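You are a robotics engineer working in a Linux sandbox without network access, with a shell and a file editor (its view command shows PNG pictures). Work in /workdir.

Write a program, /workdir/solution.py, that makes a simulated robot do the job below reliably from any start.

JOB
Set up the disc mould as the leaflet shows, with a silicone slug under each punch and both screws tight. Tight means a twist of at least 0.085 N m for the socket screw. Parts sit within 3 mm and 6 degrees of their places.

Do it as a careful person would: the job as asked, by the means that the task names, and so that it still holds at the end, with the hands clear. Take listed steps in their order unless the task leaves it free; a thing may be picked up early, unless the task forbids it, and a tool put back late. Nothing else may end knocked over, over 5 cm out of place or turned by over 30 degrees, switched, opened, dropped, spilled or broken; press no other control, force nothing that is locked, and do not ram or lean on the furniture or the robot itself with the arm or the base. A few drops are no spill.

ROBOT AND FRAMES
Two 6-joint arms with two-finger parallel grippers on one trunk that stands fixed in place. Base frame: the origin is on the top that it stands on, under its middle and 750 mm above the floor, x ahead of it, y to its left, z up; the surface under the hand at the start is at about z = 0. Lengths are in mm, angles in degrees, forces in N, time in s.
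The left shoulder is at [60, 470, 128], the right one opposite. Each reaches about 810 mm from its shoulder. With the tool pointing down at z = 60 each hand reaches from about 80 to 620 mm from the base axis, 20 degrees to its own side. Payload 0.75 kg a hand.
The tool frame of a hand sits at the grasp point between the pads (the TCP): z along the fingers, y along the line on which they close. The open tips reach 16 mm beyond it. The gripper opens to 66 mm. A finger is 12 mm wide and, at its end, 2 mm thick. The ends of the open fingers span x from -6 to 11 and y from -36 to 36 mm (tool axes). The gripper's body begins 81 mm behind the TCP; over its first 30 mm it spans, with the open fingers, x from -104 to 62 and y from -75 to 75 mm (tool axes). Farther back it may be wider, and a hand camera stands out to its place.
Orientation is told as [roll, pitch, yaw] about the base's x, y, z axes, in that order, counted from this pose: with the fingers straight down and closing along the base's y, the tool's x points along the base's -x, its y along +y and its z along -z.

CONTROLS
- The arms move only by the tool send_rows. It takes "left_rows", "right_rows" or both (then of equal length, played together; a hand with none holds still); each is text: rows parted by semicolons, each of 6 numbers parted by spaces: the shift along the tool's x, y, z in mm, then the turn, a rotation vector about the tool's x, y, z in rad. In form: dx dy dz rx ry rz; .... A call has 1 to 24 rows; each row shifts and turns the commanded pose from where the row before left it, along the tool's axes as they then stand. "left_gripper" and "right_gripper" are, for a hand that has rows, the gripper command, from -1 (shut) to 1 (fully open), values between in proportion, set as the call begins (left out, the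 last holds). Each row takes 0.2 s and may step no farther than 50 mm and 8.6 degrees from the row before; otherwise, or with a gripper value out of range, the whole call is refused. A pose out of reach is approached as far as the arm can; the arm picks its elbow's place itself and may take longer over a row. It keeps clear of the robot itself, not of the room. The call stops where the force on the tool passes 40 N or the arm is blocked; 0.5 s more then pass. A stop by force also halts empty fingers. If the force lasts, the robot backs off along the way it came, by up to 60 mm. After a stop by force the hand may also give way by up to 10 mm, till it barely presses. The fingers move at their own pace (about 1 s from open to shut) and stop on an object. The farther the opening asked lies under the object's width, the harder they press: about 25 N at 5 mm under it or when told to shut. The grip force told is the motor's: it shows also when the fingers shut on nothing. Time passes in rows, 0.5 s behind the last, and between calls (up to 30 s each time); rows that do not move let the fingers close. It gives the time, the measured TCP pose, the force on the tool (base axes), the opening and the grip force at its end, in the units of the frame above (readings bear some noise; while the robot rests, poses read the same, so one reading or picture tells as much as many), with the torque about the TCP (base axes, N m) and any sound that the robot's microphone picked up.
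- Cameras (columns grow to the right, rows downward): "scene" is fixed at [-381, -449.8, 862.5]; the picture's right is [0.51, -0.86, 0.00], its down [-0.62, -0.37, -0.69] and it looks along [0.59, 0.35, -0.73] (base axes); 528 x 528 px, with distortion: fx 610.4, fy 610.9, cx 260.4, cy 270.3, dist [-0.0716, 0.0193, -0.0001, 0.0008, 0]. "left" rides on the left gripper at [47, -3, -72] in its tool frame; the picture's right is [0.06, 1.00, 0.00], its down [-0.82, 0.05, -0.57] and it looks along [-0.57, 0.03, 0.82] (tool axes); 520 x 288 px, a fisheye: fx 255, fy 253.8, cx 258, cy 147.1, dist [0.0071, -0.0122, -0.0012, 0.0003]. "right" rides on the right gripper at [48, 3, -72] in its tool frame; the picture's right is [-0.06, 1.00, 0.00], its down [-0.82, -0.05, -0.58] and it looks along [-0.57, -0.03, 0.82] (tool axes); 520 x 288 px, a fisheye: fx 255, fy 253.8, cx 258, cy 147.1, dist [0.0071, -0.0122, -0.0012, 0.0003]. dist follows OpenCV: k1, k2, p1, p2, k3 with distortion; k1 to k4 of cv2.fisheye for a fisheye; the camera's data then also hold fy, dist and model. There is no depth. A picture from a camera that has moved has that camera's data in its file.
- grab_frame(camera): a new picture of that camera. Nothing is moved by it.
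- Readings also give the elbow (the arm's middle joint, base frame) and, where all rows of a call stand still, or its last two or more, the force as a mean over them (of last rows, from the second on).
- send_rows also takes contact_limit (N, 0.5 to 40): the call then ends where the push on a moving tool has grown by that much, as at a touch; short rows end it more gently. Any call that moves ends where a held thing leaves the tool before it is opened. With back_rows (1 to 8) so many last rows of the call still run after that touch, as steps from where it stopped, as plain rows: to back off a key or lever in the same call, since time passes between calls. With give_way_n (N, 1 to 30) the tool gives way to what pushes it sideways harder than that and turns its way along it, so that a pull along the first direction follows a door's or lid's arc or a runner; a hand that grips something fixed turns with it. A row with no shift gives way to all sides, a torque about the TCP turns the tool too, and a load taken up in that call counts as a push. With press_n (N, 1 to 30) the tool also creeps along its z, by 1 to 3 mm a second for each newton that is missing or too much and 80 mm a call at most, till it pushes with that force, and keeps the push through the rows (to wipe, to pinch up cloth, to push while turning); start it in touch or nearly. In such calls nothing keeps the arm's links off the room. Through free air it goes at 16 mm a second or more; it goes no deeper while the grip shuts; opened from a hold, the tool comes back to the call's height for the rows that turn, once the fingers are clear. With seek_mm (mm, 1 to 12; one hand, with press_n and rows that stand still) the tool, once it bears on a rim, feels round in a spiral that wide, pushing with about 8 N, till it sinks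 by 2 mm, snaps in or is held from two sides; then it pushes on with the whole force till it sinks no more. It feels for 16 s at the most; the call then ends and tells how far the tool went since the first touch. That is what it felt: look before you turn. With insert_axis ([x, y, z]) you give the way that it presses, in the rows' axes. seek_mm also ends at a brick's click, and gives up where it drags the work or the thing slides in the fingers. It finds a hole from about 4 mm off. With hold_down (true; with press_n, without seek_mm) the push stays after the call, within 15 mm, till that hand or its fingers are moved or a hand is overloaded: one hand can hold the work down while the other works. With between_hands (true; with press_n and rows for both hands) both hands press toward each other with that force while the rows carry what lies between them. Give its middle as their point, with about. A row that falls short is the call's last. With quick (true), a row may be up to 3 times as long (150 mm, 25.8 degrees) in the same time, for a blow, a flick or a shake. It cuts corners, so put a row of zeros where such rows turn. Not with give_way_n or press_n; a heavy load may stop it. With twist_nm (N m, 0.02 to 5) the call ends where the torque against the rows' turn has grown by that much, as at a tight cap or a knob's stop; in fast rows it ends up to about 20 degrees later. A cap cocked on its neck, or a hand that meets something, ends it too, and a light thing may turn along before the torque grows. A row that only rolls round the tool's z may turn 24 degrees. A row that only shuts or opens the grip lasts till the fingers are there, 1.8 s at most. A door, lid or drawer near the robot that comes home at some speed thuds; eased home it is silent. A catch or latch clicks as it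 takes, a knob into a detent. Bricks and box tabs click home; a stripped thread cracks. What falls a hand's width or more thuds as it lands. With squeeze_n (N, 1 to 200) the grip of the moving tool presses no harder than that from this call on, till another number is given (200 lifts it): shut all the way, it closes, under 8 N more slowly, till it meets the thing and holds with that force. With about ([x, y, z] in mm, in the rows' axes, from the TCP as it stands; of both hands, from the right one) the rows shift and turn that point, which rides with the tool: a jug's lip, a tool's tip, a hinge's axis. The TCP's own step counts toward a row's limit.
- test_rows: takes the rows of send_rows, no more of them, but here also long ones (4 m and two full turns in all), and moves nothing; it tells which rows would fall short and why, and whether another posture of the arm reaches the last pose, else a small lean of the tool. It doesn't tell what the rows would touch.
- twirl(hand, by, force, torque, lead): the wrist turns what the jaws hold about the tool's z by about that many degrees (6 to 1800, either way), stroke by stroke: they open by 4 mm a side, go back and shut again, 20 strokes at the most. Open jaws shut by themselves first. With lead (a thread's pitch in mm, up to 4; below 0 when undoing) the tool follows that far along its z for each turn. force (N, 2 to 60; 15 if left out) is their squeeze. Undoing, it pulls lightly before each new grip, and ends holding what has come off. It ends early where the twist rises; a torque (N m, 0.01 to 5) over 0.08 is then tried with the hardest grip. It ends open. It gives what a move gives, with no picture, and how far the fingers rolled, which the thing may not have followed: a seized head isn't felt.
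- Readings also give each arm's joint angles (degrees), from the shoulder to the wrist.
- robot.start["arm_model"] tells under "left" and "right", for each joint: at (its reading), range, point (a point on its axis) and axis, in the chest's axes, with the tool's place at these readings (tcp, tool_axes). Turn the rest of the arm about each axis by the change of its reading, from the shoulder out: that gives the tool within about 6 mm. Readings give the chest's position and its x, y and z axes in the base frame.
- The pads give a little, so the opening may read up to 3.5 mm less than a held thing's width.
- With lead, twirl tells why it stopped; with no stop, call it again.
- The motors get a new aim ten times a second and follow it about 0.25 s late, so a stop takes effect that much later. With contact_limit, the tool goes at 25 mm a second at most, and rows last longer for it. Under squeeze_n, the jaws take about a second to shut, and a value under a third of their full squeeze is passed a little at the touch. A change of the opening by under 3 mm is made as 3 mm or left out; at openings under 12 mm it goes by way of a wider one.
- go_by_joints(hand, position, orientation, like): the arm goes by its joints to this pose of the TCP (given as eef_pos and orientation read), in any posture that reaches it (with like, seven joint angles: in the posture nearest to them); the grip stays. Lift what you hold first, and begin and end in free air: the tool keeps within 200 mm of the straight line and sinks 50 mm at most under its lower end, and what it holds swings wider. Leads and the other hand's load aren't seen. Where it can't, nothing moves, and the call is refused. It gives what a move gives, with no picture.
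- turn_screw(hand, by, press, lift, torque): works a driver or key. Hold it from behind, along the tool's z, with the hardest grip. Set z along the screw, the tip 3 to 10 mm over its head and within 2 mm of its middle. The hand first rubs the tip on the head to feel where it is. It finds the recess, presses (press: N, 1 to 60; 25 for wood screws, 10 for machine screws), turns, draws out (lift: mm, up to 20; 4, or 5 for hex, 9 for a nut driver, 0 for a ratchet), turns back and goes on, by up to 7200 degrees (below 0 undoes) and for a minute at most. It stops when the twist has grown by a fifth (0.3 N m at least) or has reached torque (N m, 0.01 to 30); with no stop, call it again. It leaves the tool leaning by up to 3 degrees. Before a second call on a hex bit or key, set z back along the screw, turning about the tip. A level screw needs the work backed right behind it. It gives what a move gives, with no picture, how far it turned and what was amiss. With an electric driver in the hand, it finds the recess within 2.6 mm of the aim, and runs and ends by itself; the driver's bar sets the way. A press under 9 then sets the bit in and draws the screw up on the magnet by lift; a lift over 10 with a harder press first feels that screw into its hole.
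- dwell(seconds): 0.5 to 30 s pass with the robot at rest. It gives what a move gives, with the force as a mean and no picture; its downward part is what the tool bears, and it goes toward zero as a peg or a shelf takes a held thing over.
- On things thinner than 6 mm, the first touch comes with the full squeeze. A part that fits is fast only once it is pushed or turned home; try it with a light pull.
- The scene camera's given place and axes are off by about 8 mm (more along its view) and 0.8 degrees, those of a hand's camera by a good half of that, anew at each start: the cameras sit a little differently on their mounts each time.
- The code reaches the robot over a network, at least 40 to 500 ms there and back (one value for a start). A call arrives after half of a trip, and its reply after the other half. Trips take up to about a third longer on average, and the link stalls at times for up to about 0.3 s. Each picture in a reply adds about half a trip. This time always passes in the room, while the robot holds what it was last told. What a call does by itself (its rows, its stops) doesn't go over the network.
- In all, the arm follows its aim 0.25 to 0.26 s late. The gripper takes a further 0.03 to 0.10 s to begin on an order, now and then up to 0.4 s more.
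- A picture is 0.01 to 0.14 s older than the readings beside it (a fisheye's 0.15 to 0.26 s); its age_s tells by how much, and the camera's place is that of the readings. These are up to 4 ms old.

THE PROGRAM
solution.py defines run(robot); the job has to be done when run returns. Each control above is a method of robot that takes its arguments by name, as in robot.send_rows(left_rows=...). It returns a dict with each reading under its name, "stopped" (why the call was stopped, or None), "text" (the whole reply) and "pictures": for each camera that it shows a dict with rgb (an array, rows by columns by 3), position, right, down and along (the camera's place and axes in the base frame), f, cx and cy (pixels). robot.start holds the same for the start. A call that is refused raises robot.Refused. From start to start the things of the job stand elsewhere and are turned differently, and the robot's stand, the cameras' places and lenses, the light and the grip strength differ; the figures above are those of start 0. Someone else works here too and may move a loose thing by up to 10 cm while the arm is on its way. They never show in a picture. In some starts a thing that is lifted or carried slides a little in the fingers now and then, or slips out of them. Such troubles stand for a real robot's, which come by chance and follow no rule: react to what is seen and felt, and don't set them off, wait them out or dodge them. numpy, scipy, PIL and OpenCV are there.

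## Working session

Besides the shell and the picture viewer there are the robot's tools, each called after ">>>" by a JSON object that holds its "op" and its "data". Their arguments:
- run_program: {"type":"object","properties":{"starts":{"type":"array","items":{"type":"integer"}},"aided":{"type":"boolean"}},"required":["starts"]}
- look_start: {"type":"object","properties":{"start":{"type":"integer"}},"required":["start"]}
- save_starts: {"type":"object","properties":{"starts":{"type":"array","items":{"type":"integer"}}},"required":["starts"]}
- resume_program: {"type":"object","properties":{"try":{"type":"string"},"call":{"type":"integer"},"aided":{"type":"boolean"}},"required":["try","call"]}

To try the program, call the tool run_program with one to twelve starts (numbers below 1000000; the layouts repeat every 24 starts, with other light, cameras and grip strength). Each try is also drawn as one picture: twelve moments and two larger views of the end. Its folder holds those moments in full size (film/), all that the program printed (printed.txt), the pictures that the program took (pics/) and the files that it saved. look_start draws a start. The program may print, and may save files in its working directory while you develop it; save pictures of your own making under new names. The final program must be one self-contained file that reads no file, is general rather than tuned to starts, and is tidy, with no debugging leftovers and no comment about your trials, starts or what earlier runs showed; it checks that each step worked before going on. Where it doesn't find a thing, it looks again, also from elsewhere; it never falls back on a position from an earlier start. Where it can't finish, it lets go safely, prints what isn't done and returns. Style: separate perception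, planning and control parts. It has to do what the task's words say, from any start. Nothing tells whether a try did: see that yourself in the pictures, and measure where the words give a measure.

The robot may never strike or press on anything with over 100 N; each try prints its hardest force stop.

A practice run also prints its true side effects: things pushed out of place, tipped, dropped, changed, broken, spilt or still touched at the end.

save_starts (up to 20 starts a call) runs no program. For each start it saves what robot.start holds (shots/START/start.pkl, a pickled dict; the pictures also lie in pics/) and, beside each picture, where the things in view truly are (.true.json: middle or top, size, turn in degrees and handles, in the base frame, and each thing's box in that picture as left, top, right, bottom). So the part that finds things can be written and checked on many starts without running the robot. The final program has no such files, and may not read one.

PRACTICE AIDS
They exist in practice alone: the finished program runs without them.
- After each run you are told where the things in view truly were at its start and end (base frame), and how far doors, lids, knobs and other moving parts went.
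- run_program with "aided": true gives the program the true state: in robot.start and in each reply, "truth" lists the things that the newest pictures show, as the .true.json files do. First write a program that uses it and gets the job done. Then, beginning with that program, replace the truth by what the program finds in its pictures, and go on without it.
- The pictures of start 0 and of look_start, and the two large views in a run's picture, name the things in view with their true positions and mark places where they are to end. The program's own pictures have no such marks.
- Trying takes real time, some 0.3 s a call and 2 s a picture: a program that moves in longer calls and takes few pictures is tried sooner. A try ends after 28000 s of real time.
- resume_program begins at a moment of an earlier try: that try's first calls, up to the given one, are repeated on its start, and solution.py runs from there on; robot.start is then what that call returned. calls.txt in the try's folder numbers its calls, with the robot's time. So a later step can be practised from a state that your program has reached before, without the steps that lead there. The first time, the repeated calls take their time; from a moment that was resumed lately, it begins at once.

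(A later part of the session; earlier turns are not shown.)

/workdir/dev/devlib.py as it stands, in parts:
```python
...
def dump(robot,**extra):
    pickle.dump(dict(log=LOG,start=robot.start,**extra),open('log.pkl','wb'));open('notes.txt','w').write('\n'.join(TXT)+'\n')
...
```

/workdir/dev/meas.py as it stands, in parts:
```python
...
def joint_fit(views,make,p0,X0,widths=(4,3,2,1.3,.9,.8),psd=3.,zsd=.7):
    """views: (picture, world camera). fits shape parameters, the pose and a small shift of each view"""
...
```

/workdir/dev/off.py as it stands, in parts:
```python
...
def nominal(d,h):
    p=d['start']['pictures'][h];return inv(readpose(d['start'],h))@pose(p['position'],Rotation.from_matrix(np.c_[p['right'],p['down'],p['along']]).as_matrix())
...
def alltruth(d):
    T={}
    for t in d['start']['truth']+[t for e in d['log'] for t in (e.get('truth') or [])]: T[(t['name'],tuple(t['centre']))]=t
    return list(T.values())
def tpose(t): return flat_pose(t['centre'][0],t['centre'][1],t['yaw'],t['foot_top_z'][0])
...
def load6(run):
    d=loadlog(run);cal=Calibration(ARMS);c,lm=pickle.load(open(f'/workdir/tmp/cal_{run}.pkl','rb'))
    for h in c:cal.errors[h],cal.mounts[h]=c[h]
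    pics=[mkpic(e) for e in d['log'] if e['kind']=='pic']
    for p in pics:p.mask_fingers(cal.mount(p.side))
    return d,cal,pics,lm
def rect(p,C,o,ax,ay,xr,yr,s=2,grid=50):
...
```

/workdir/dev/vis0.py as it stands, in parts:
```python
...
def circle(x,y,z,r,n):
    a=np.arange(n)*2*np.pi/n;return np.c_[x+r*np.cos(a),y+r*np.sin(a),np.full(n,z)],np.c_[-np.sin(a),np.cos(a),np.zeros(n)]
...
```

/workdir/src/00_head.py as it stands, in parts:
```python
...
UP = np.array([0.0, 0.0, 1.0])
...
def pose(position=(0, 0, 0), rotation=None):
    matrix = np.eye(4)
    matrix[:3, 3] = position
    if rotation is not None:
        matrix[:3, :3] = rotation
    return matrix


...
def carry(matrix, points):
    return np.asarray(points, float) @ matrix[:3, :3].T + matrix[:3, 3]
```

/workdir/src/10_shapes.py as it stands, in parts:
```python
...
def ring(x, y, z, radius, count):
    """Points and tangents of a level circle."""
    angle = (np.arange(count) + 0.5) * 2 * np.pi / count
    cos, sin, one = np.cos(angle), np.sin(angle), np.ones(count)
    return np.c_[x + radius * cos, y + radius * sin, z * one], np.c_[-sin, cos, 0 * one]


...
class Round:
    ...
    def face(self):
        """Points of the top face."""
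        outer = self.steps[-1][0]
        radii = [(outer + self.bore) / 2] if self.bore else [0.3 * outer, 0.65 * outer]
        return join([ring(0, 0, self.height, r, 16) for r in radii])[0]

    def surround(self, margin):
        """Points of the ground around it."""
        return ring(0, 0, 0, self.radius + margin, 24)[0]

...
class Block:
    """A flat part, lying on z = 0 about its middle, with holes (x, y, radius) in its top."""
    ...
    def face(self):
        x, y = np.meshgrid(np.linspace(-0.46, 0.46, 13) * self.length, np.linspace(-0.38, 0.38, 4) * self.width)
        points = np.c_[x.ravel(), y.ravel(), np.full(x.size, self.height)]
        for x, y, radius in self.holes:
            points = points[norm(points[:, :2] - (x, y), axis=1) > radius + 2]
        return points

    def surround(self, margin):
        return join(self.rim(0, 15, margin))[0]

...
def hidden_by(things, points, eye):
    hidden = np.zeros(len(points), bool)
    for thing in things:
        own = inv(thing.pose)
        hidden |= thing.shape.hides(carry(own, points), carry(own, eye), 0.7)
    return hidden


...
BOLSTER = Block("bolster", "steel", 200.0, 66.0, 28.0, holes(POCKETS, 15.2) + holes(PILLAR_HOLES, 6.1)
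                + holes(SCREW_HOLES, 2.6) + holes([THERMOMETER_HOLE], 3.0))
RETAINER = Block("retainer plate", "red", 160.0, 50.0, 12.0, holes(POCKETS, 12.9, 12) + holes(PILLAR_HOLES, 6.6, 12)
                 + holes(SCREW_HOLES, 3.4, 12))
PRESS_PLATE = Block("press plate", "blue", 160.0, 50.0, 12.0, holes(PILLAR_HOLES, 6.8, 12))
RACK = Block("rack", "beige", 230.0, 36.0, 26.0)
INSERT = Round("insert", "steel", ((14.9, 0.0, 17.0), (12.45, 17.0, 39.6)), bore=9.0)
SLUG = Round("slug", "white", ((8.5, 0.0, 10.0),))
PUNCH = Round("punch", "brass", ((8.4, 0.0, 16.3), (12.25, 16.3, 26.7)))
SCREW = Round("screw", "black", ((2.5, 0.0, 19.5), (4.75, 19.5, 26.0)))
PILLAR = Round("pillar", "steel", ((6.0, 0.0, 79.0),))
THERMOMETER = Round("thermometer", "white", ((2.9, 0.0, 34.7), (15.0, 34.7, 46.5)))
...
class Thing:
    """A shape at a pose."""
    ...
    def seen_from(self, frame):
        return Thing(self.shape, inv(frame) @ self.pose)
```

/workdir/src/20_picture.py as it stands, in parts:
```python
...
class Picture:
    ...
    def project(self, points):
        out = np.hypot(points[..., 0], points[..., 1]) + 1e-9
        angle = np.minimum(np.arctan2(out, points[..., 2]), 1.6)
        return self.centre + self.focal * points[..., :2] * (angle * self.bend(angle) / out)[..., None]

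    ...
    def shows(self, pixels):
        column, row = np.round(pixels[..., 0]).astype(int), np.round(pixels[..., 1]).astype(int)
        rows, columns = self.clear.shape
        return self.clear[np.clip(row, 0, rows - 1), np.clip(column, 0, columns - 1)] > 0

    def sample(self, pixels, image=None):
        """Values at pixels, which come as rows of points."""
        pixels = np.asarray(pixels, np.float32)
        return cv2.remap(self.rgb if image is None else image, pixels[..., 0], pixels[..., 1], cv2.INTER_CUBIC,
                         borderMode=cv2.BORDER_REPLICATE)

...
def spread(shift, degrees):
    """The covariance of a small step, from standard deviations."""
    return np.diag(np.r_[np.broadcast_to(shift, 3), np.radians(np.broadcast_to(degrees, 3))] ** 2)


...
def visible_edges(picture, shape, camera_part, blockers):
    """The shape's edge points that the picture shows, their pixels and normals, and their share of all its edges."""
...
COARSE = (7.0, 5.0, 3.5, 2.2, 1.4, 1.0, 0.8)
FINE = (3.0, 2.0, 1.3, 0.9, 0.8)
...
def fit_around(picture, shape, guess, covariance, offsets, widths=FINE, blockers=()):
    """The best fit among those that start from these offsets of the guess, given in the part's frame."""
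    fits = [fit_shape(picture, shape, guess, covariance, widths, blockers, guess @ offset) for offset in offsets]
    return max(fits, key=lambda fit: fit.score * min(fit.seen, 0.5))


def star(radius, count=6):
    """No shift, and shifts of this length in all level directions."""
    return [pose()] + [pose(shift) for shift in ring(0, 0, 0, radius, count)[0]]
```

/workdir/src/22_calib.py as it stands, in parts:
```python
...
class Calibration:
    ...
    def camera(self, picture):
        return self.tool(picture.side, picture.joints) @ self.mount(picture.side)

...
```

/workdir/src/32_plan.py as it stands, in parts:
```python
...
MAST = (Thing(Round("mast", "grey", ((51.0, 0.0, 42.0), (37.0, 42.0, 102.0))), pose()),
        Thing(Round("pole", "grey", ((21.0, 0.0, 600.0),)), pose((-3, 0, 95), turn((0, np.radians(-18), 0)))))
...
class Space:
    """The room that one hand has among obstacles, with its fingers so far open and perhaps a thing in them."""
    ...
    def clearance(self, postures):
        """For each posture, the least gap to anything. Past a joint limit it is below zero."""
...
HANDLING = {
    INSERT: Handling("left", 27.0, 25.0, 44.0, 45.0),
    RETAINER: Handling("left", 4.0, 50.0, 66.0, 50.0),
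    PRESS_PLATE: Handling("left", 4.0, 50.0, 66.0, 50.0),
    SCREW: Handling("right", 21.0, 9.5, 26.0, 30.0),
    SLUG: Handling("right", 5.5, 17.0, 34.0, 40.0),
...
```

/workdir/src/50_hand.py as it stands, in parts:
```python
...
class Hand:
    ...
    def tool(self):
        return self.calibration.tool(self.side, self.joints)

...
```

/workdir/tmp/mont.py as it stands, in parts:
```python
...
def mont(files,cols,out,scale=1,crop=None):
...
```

View /workdir/tmp/a.png

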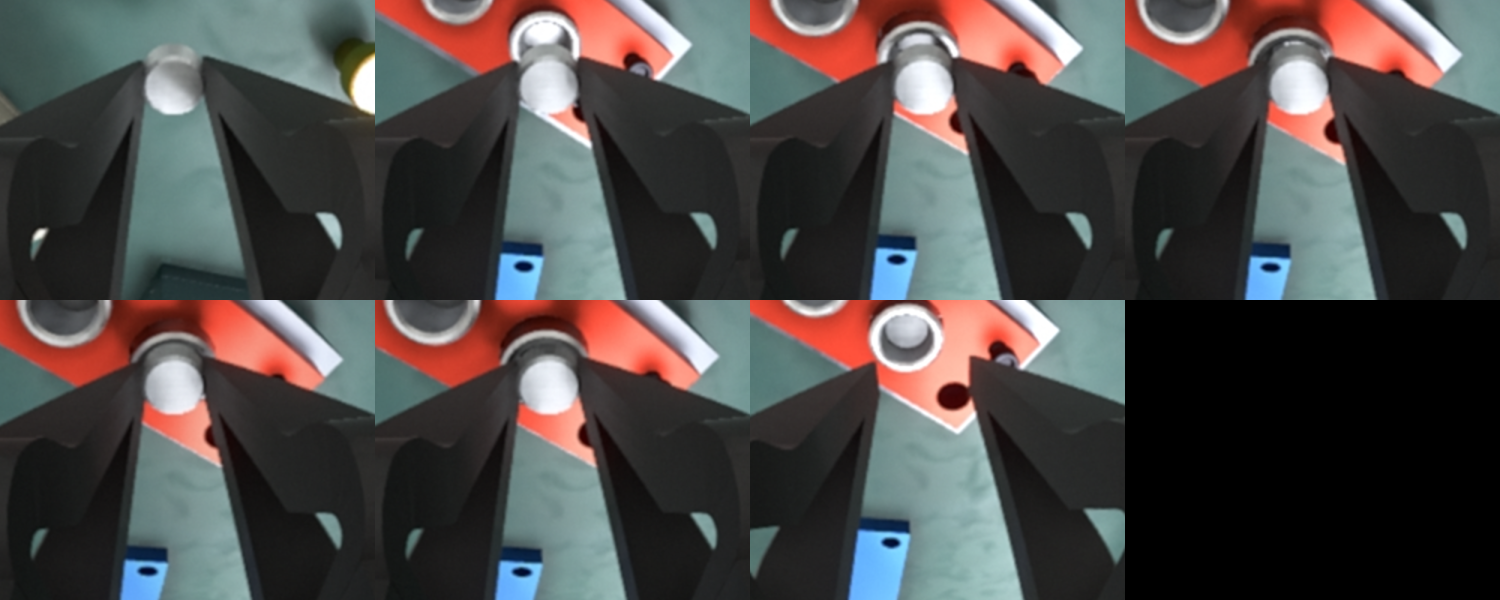

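```bash
cd /workdir
cat > dev/cover.py <<'E'
from dev.off import *
import json
NAMES={'cavity insert':INSERT,'retainer plate':RETAINER,'press plate':PRESS_PLATE,'brass punch':PUNCH,'silicone slug':SLUG,'socket screw':SCREW,'guide pillar':PILLAR,'stem thermometer':THERMOMETER,'mould bolster':BOLSTER}
def layout(n):
    T={}
    for f in glob.glob(f'/workdir/shots/{n}/pics/*.true.json'):
        for t in json.load(open(f))['things']:T[(t['name'],tuple(t['centre']))]=t
    return list(T.values())
if __name__=='__main__':
    d,cal,pics,lm=load6('006_start0')
    X,Y=np.meshgrid(np.arange(480,-110,-4.),np.arange(500,-540,-4.),indexing='ij');P=np.c_[X.ravel(),Y.ravel(),np.full(X.size,20)]
    V=eval(sys.argv[1]);ims=[]
    for h in ARMS:
        p=[p for p in pics if p.side==h][0];cnt=np.zeros(len(P));m=nominal(d,h)
        for q in V[h]:
            q=np.array(q,float);T=ARMS[h].tool(q);C=T@m;ok=np.ones(len(P),bool)
            for o in list(ring(0,0,0,22,6)[0]):
                pc=carry(inv(C),P+o);ok&=p.shows(p.project(pc))
            v=C[:3,3]-P;ok&=(norm(v,axis=1)<400)&(v[:,2]>.6*norm(v,axis=1))&~hidden_by(MAST,P,C[:3,3]);cnt+=ok
            print(h,q,T[:3,3].round(),C[:3,3].round(),Space(h,[],66).clearance([q]).round())
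        im=cv2.applyColorMap((np.minimum(cnt,4)*63).astype(np.uint8).reshape(X.shape),cv2.COLORMAP_BONE);im=cv2.resize(im,None,fx=3,fy=3,interpolation=0)
        for n in range(24):
            for t in layout(n):
                if t['name'] in NAMES and (t['name']=='mould bolster' or HANDLING[NAMES[t['name']]].side==h):
                    cv2.circle(im,(int((500-t['centre'][1])*.75),int((480-t['centre'][0])*.75)),3,{'mould bolster':(0,255,0),'retainer plate':(0,0,255),'press plate':(255,0,0)}.get(t['name'],(0,160,255)),-1)
        ims.append(im)
    mont(ims,2,'tmp/a.png')
E
python dev/cover.py "dict(left=[(w,-8,105,0,112,0) for w in (35,62,87,112)]+[(w,12,90,0,92,0) for w in (100,84,68,52)],right=[(w,-8,105,0,112,0) for w in (10,35,65,95)]+[(w,12,90,0,92,0) for w in (88,72,56,40)])"
```

```text
left [ 35.  -8. 105.   0. 112.   0.] [239. 345. 222.] [231. 346. 309.] [173.]
left [ 62.  -8. 105.   0. 112.   0.] [162. 277. 222.] [156. 282. 309.] [173.]
left [ 87.  -8. 105.   0. 112.   0.] [ 71. 252. 222.] [ 68. 259. 309.] [117.]
left [112.  -8. 105.   0. 112.   0.] [-22. 268. 222.] [-22. 275. 309.] [83.]
left [100.  12.  90.   0.  92.   0.] [ -4. 110. 153.] [ -2. 139. 235.] [-30.]
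left [84. 12. 90.  0. 92.  0.] [ 98. 106. 153.] [ 92. 135. 235.] [68.]
left [68. 12. 90.  0. 92.  0.] [197. 131. 153.] [183. 156. 235.] [159.]
left [52. 12. 90.  0. 92.  0.] [285. 182. 153.] [265. 202. 235.] [164.]
right [ 10.  -8. 105.   0. 112.   0.] [ 275. -432.  222.] [ 267. -430.  309.] [173.]
right [ 35.  -8. 105.   0. 112.   0.] [ 239. -345.  222.] [ 230. -346.  309.] [173.]
right [ 65.  -8. 105.   0. 112.   0.] [ 152. -272.  222.] [ 146. -278.  309.] [173.]
right [ 95.  -8. 105.   0. 112.   0.] [  41. -253.  222.] [  38. -261.  309.] [87.]
right [88. 12. 90.  0. 92.  0.] [  73. -104.  153.] [  68. -134.  234.] [53.]
right [72. 12. 90.  0. 92.  0.] [ 173. -122.  153.] [ 160. -149.  234.] [134.]
right [56. 12. 90.  0. 92.  0.] [ 265. -167.  153.] [ 245. -189.  234.] [164.]
right [40. 12. 90.  0. 92.  0.] [ 340. -235.  153.] [ 315. -251.  234.] [164.]
```

View /workdir/tmp/a.png

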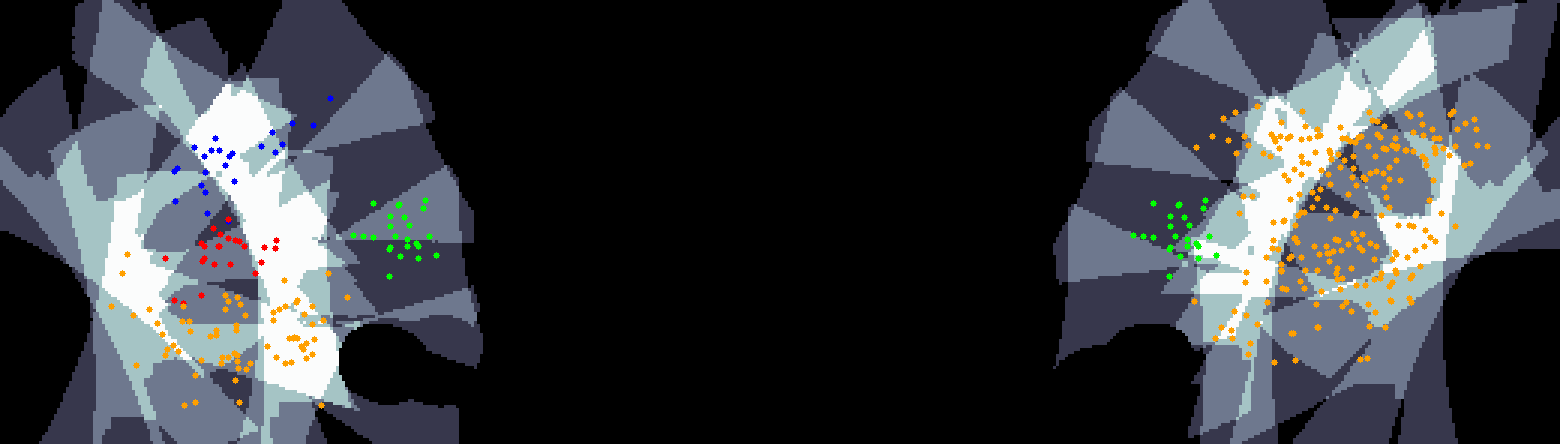

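```bash
cd /workdir && cat > dev/cstat.py <<'E'
from dev.cover import *
R={}
for n in (0,2,6,10,12,15,19,22):
    d,cal,pics,lm=load6(f'006_start{n}');T=alltruth(d);W=[Thing(NAMES[t['name']],tpose(t)) for t in T if t['name'] in NAMES]
    th=[t for t in W if t.shape is THERMOMETER][0];W.append(Thing(RACK,th.pose@pose((-98,0,-4))))
    for p in pics:
        C=cal.camera(p)
        for t in W:
            g=inv(C)@t.pose;px=p.project(carry(g,t.shape.face()))
            if p.shows(px).mean()<.8 or norm(g[:3,3])>380:continue
            f=fit_around(p,t.shape,g,spread((3,3,1),(.3,.3,2)),star(3,4),COARSE[2:]);px=p.project(carry(f.pose,t.shape.face()));c=np.median(p.sample(px[None])[0][p.shows(px)],0)
            sp=p.project(carry(f.pose,t.shape.surround(12)));ok=p.shows(sp)&~hidden_by([o.seen_from(C) for o in W],carry(f.pose,t.shape.surround(12)),np.zeros(3))
            R.setdefault(t.shape.name,[]).append(np.r_[c,f.score,f.seen])
            if ok.sum()>4:R.setdefault('mat',[]).append(np.r_[np.median(p.sample(sp[None])[0][ok],0),0,0])
pickle.dump(R,open('tmp/cstat.pkl','wb'))
im=np.full((700,1400,3),255,np.uint8)
cols=dict(zip(R,[(0,0,0),(0,160,0),(255,0,0),(0,0,255),(0,200,255),(255,0,255),(255,200,0),(128,128,128),(0,90,160),(120,0,60),(100,255,100)]))
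for i,(k,v) in enumerate(R.items()):
    v=np.array(v);c=v[:,:3]+8;a=np.log(c[:,0]/c[:,1]);b=np.log(c[:,2]/c[:,1])
    print('%-14s n %3d'%(k,len(v)),'r/g',np.percentile(a,[0,5,50,95,100]),'b/g',np.percentile(b,[0,5,50,95,100]),'g',np.percentile(v[:,1],[0,5,50,100]).round(),'score',np.percentile(v[:,3],[0,5,50]))
    for x,y,g in zip(a,b,v[:,1]):cv2.circle(im,(int(350+x*300),int(350-y*300)),2,cols[k],-1);cv2.circle(im,(int(1050+x*300),int(690-g*2.6)),2,cols[k],-1)
    cv2.putText(im,k,(5,20+20*i),0,.5,cols[k],1)
cv2.imwrite('tmp/a.png',im)
E
python dev/cstat.py
```

```text
insert         n  77 r/g [-0.06 -0.05  0.    0.05  0.06] b/g [-0.07 -0.05 -0.02  0.01  0.05] g [ 75. 147. 199. 230.] score [0.37 0.67 0.81]
mat            n 437 r/g [-0.42 -0.34 -0.23  0.01  0.13] b/g [-0.27 -0.15 -0.07  0.    0.08] g [ 33.  65.  91. 239.] score [0. 0. 0.]
press plate    n  22 r/g [-0.65 -0.61 -0.53 -0.44 -0.44] b/g [0.12 0.2  0.52 0.55 0.55] g [ 87.  89. 127. 199.] score [0.28 0.71 0.97]
retainer plate n  20 r/g [0.38 0.54 0.93 1.11 1.15] b/g [-0.38 -0.35 -0.27 -0.13 -0.13] g [ 70.  70.  89. 167.] score [0.83 0.85 0.95]
bolster        n  49 r/g [-0.07 -0.06 -0.02  0.04  0.06] b/g [-0.03 -0.02  0.01  0.08  0.09] g [ 89.  97. 135. 249.] score [0.2  0.52 0.94]
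slug           n 109 r/g [-0.05 -0.03 -0.    0.02  0.06] b/g [-0.08 -0.05 -0.    0.01  0.02] g [140. 183. 241. 255.] score [0.35 0.7  0.84]
screw          n  64 r/g [nan nan nan nan nan] b/g [nan nan nan nan nan] g [nan nan nan nan] score [0.32 0.4  0.6 ]
numpy/_core/fromnumeric.py:3860: RuntimeWarning: Mean of empty slice.
  return _methods._mean(a, axis=axis, dtype=dtype,
numpy/_core/_methods.py:136: RuntimeWarning: invalid value encountered in divide
  ret = um.true_divide(
Traceback (most recent call last):
  File "/workdir/dev/cstat.py", line 21, in <module>
    for x,y,g in zip(a,b,v[:,1]):cv2.circle(im,(int(350+x*300),int(350-y*300)),2,cols[k],-1);cv2.circle(im,(int(1050+x*300),int(690-g*2.6)),2,cols[k],-1)
                                                ~~~^^^^^^^^^^^
ValueError: cannot convert float NaN to integer
```

```bash
cd /workdir && sed -i 's/v=np.array(v);c=/v=np.array(v);v=v[~np.isnan(v).any(1)];c=/' dev/cstat.py && python dev/cstat.py 2>/dev/null | tail -6; python - <<'E'
from dev.meas import *
from dev.cover import *
# rack and key stand sizes
for n in (0,2,10,19):
    d,cal,pics,lm=load6(f'006_start{n}');T=alltruth(d)
    th=[t for t in T if 'thermo' in t['name']][0];X=tpose(th)@pose((-98,0,-4))
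    V=[]
    for p in pics:
        if p.side=='right':
            C=cal.camera(p);f=fit_around(p,RACK,inv(C)@X,spread((4,3,.5),(.2,.2,2)),star(3),COARSE)
            if f.seen>.45:V.append((p,C))
    p,sd,cps,dx=joint_fit(V,lambda l,w,h:Block('','',l,w,h),np.array([230,36,26.]),X,widths=(6,4,3,2,1.3,.9),psd=6)
    print(n,len(V),p,sd,dx,[ (t['centre'],t['yaw'],t['size']) for t in T if 'key' in t['name']][:1])
E
```

```text
slug           n 109 r/g [-0.05 -0.03 -0.    0.02  0.06] b/g [-0.08 -0.05 -0.    0.01  0.02] g [140. 183. 241. 255.] score [0.35 0.7  0.84]
screw          n  62 r/g [-0.14 -0.04  0.01  0.12  0.15] b/g [-0.24 -0.23 -0.05  0.08  0.11] g [ 16.  23.  44. 211.] score [0.32 0.39 0.6 ]
punch          n 112 r/g [-0.01  0.    0.25  0.33  0.37] b/g [-0.93 -0.9  -0.81 -0.17  0.01] g [ 93. 112. 163. 255.] score [0.17 0.69 0.81]
pillar         n  37 r/g [-0.22 -0.13  0.01  0.06  0.09] b/g [-0.17 -0.13 -0.04  0.02  0.03] g [ 69.  95. 185. 254.] score [0.33 0.45 0.63]
rack           n  11 r/g [0.02 0.03 0.05 0.11 0.13] b/g [-0.23 -0.22 -0.16 -0.09 -0.07] g [131. 138. 167. 233.] score [0.55 0.55 0.61]
thermometer    n  13 r/g [-0.02 -0.01  0.01  0.04  0.05] b/g [-0.08 -0.08 -0.02  0.01  0.01] g [147. 167. 242. 253.] score [0.4  0.47 0.61]
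0 4 [224.23  40.16  28.15] [1.02 0.2  1.12] [-3.78 -7.32  0.03 -0.12 -0.07 -0.2 ] [([28.0, -173.0, 19.0], -83.0, [95.0, 36.0, 5.0])]
2 4 [229.78  26.64  25.5 ] [1.59 0.23 1.31] [ 1.75 -3.33 -0.01  0.14 -0.05  0.5 ] []
10 3 [227.66  40.2   29.18] [1.18 0.22 1.19] [-4.75 -3.17  0.04  0.02  0.06 -1.21] []
19 3 [243.65  26.36  23.13] [1.29 0.24 1.3 ] [-3.68  2.65 -0.04 -0.07 -0.04  0.93] []
```

```bash
cd /workdir && python - <<'E'
from dev.cover import *
ims=[]
for n in (0,2,19):
    d,cal,pics,lm=load6(f'006_start{n}');T=alltruth(d)
    th=[t for t in T if 'thermo' in t['name']][0];X=tpose(th)@pose((-98,0,-4))
    ps=sorted([p for p in pics if p.side=='right'],key=lambda p:-visible_edges(p,RACK,inv(cal.camera(p))@X,())[3])[:2]
    for p in ps: ims.append(rect(p,cal.camera(p),X[:3,3]+UP*26,X[:3,0],X[:3,1],(-140,140),(-50,50),2.5,20))
mont(ims,2,'tmp/a.png')
E
```

```text
(no output)
```

View /workdir/tmp/a.png

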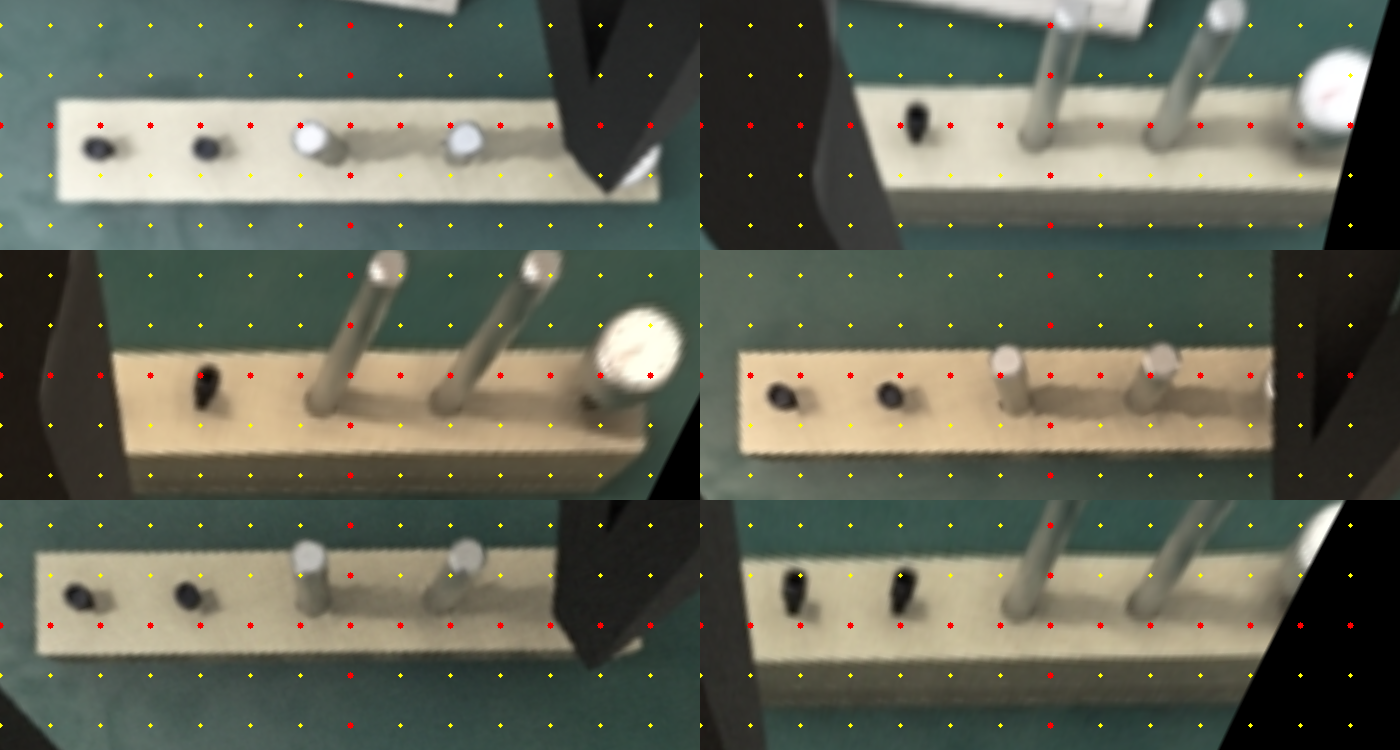

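```bash
cd /workdir && sed -i 's/RACK = Block("rack", "beige", 230.0, 36.0, 26.0)/RACK = Block("rack", "beige", 240.0, 40.0, 26.0)/' src/10_shapes.py && python - <<'E'
from dev.meas import *
from dev.cover import *
for n in (0,2,6,10,12,15,19,22):
    d,cal,pics,lm=load6(f'006_start{n}');T=alltruth(d)
    th=[t for t in T if 'thermo' in t['name']][0];X=tpose(th)@pose((-95,0,-4))
    V=[];S=[]
    for p in pics:
        if p.side=='right':
            C=cal.camera(p);f=fit_around(p,RACK,inv(C)@X,spread((8,8,1),(.2,.2,2)),star(6)+star(12),COARSE)
            if f.seen>.45 and f.score>.6:
                V.append((p,C@f.pose,f));s=[]
                for sh,x,z in((SCREW,-103,13),(SCREW,-61,13),(PILLAR,-13,4),(PILLAR,37,4),(THERMOMETER,95,4)):
                    g=fit_around(p,sh,f.pose@pose((x,0,z)),spread((2,2,.3),.1),star(2,4),FINE,[Thing(RACK,f.pose)]);s.append((inv(f.pose)@g.pose)[0,3] if g.score>.5 and g.seen>.4 else np.nan)
                print(n,'%.2f %.2f'%(f.score,f.seen),(inv(X)@C@f.pose)[:3,3],np.array(s))
    P=np.array([t['centre'][:2] for t in T if t['name'] in('socket screw','guide pillar','stem thermometer')]);print('   truth',np.sort(norm(P-th['centre'][:2],axis=1)))
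E
```

```text
0 0.97 0.88 [  0.04 -10.21   0.46] [-99.24 -57.27 -11.22  37.5     nan]
0 0.86 0.66 [ 1.25 -7.27  0.12] [-99.28    nan    nan  39.52  97.97]
0 0.91 0.62 [-0.01 -5.22  0.1 ] [   nan -57.12  -9.53  39.7   98.53]
0 0.97 0.47 [ 1.33 -4.39  0.75] [-100.31  -58.22     nan     nan     nan]
   truth [  0.    58.08 108.12 156.16 198.2 ]
2 0.96 0.81 [ -6.9  -10.18   0.86] [-99.55 -57.58  -9.66  39.89    nan]
2 0.86 0.63 [ -5.69 -10.41   0.64] [-99.87    nan    nan  39.41  98.17]
2 0.89 0.81 [ -5.61 -10.82   0.06] [   nan -57.57  -9.71  39.81  98.18]
2 0.98 0.48 [ -6.9  -10.86   0.49] [-99.69 -58.16    nan    nan    nan]
   truth [  0.    57.49 107.94 197.43]
6 0.91 1.00 [-3.7   1.14  0.75] [-99.14 -56.98  -9.54  40.49  97.45]
6 0.89 0.58 [-2.18  0.57  0.04] [-99.29 -57.38    nan    nan  97.48]
6 0.88 0.79 [-1.2  -0.47  0.06] [   nan -57.65 -10.27  39.54  97.19]
6 0.94 0.55 [-2.96 -0.13  0.21] [-99.4  -58.09    nan    nan    nan]
6 0.93 0.64 [-2.57  0.89  0.56] [-99.83 -58.1  -10.59    nan    nan]
   truth [  0.    58.03 108.04 198.06]
10 0.94 0.80 [-3.29 -2.88  0.96] [-99.37 -57.36 -10.34  39.79    nan]
10 0.85 0.63 [-1.34 -2.02  0.91] [-99.74    nan    nan  39.15  97.5 ]
10 0.90 0.67 [-0.03 -0.98  0.28] [   nan -58.99 -11.29  38.44  97.49]
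   truth [  0.    58.03 108.07 198.12]
12 0.81 0.68 [-1.88 -1.04  0.41] [  nan   nan   nan 39.14 96.99]
12 0.92 0.54 [-0.04 -2.59  0.54] [   nan -61.44 -14.35  35.11    nan]
12 0.90 0.79 [-3.21 -1.26  0.76] [-98.98 -57.54    nan  39.    97.06]
12 0.96 0.69 [-3.44 -0.62  0.08] [-103.03  -56.73  -10.76   38.43   98.48]
12 0.92 0.46 [-0.04 -2.29  0.6 ] [   nan -61.11 -14.1     nan    nan]
12 0.88 0.69 [-4.17 -2.47 -0.34] [-99.92 -57.56    nan    nan  96.52]
   truth [  0.    58.22 108.37 198.73]
15 0.98 0.53 [-1.15 -6.01 -0.03] [  nan   nan   nan 38.59 96.46]
15 0.91 0.89 [-1.74 -3.98 -0.71] [-98.84 -57.13  -9.95  40.08    nan]
15 0.87 0.46 [-2.7  -2.81 -0.05] [  nan   nan   nan 39.75 97.58]
15 0.96 0.52 [-2.74 -3.22  0.12] [-99.94 -58.5  -10.71    nan    nan]
15 0.98 0.56 [-1.77 -3.79  0.12] [-99.76 -58.3  -11.16    nan    nan]
15 0.99 0.45 [-0.98 -4.26  0.26] [-99.68 -58.21 -10.71    nan    nan]
15 0.92 0.49 [-0.   -3.84  0.06] [   nan -60.95 -13.67    nan    nan]
   truth [  0.    58.31 107.67 198.12]
19 0.92 0.81 [-8.08  9.4   1.06] [-99.45 -57.5   -9.51  40.07    nan]
19 0.86 0.72 [-7.36  8.02  0.5 ] [-99.8     nan    nan  39.69  98.72]
19 0.89 0.80 [0.48 6.85 0.39] [-106.61  -65.    -17.03   33.1      nan]
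   truth [  0.    58.25 108.26 198.08]
22 0.88 1.00 [-2.85 -5.8   0.28] [-98.87 -56.86  -9.68  39.74  97.08]
22 0.84 0.54 [-3.59 -4.73  0.14] [-99.23 -57.76    nan    nan  96.41]
22 0.84 0.64 [-6.8  -4.3   0.18] [  nan   nan -9.06 40.34 98.29]
22 0.93 0.56 [-3.26 -2.73  0.83] [-100.39  -59.19  -11.61     nan     nan]
22 0.89 0.75 [-2.13 -3.13  0.8 ] [-99.84 -58.63 -11.67  38.08    nan]
   truth [  0.    58.31 108.56 197.91]
```

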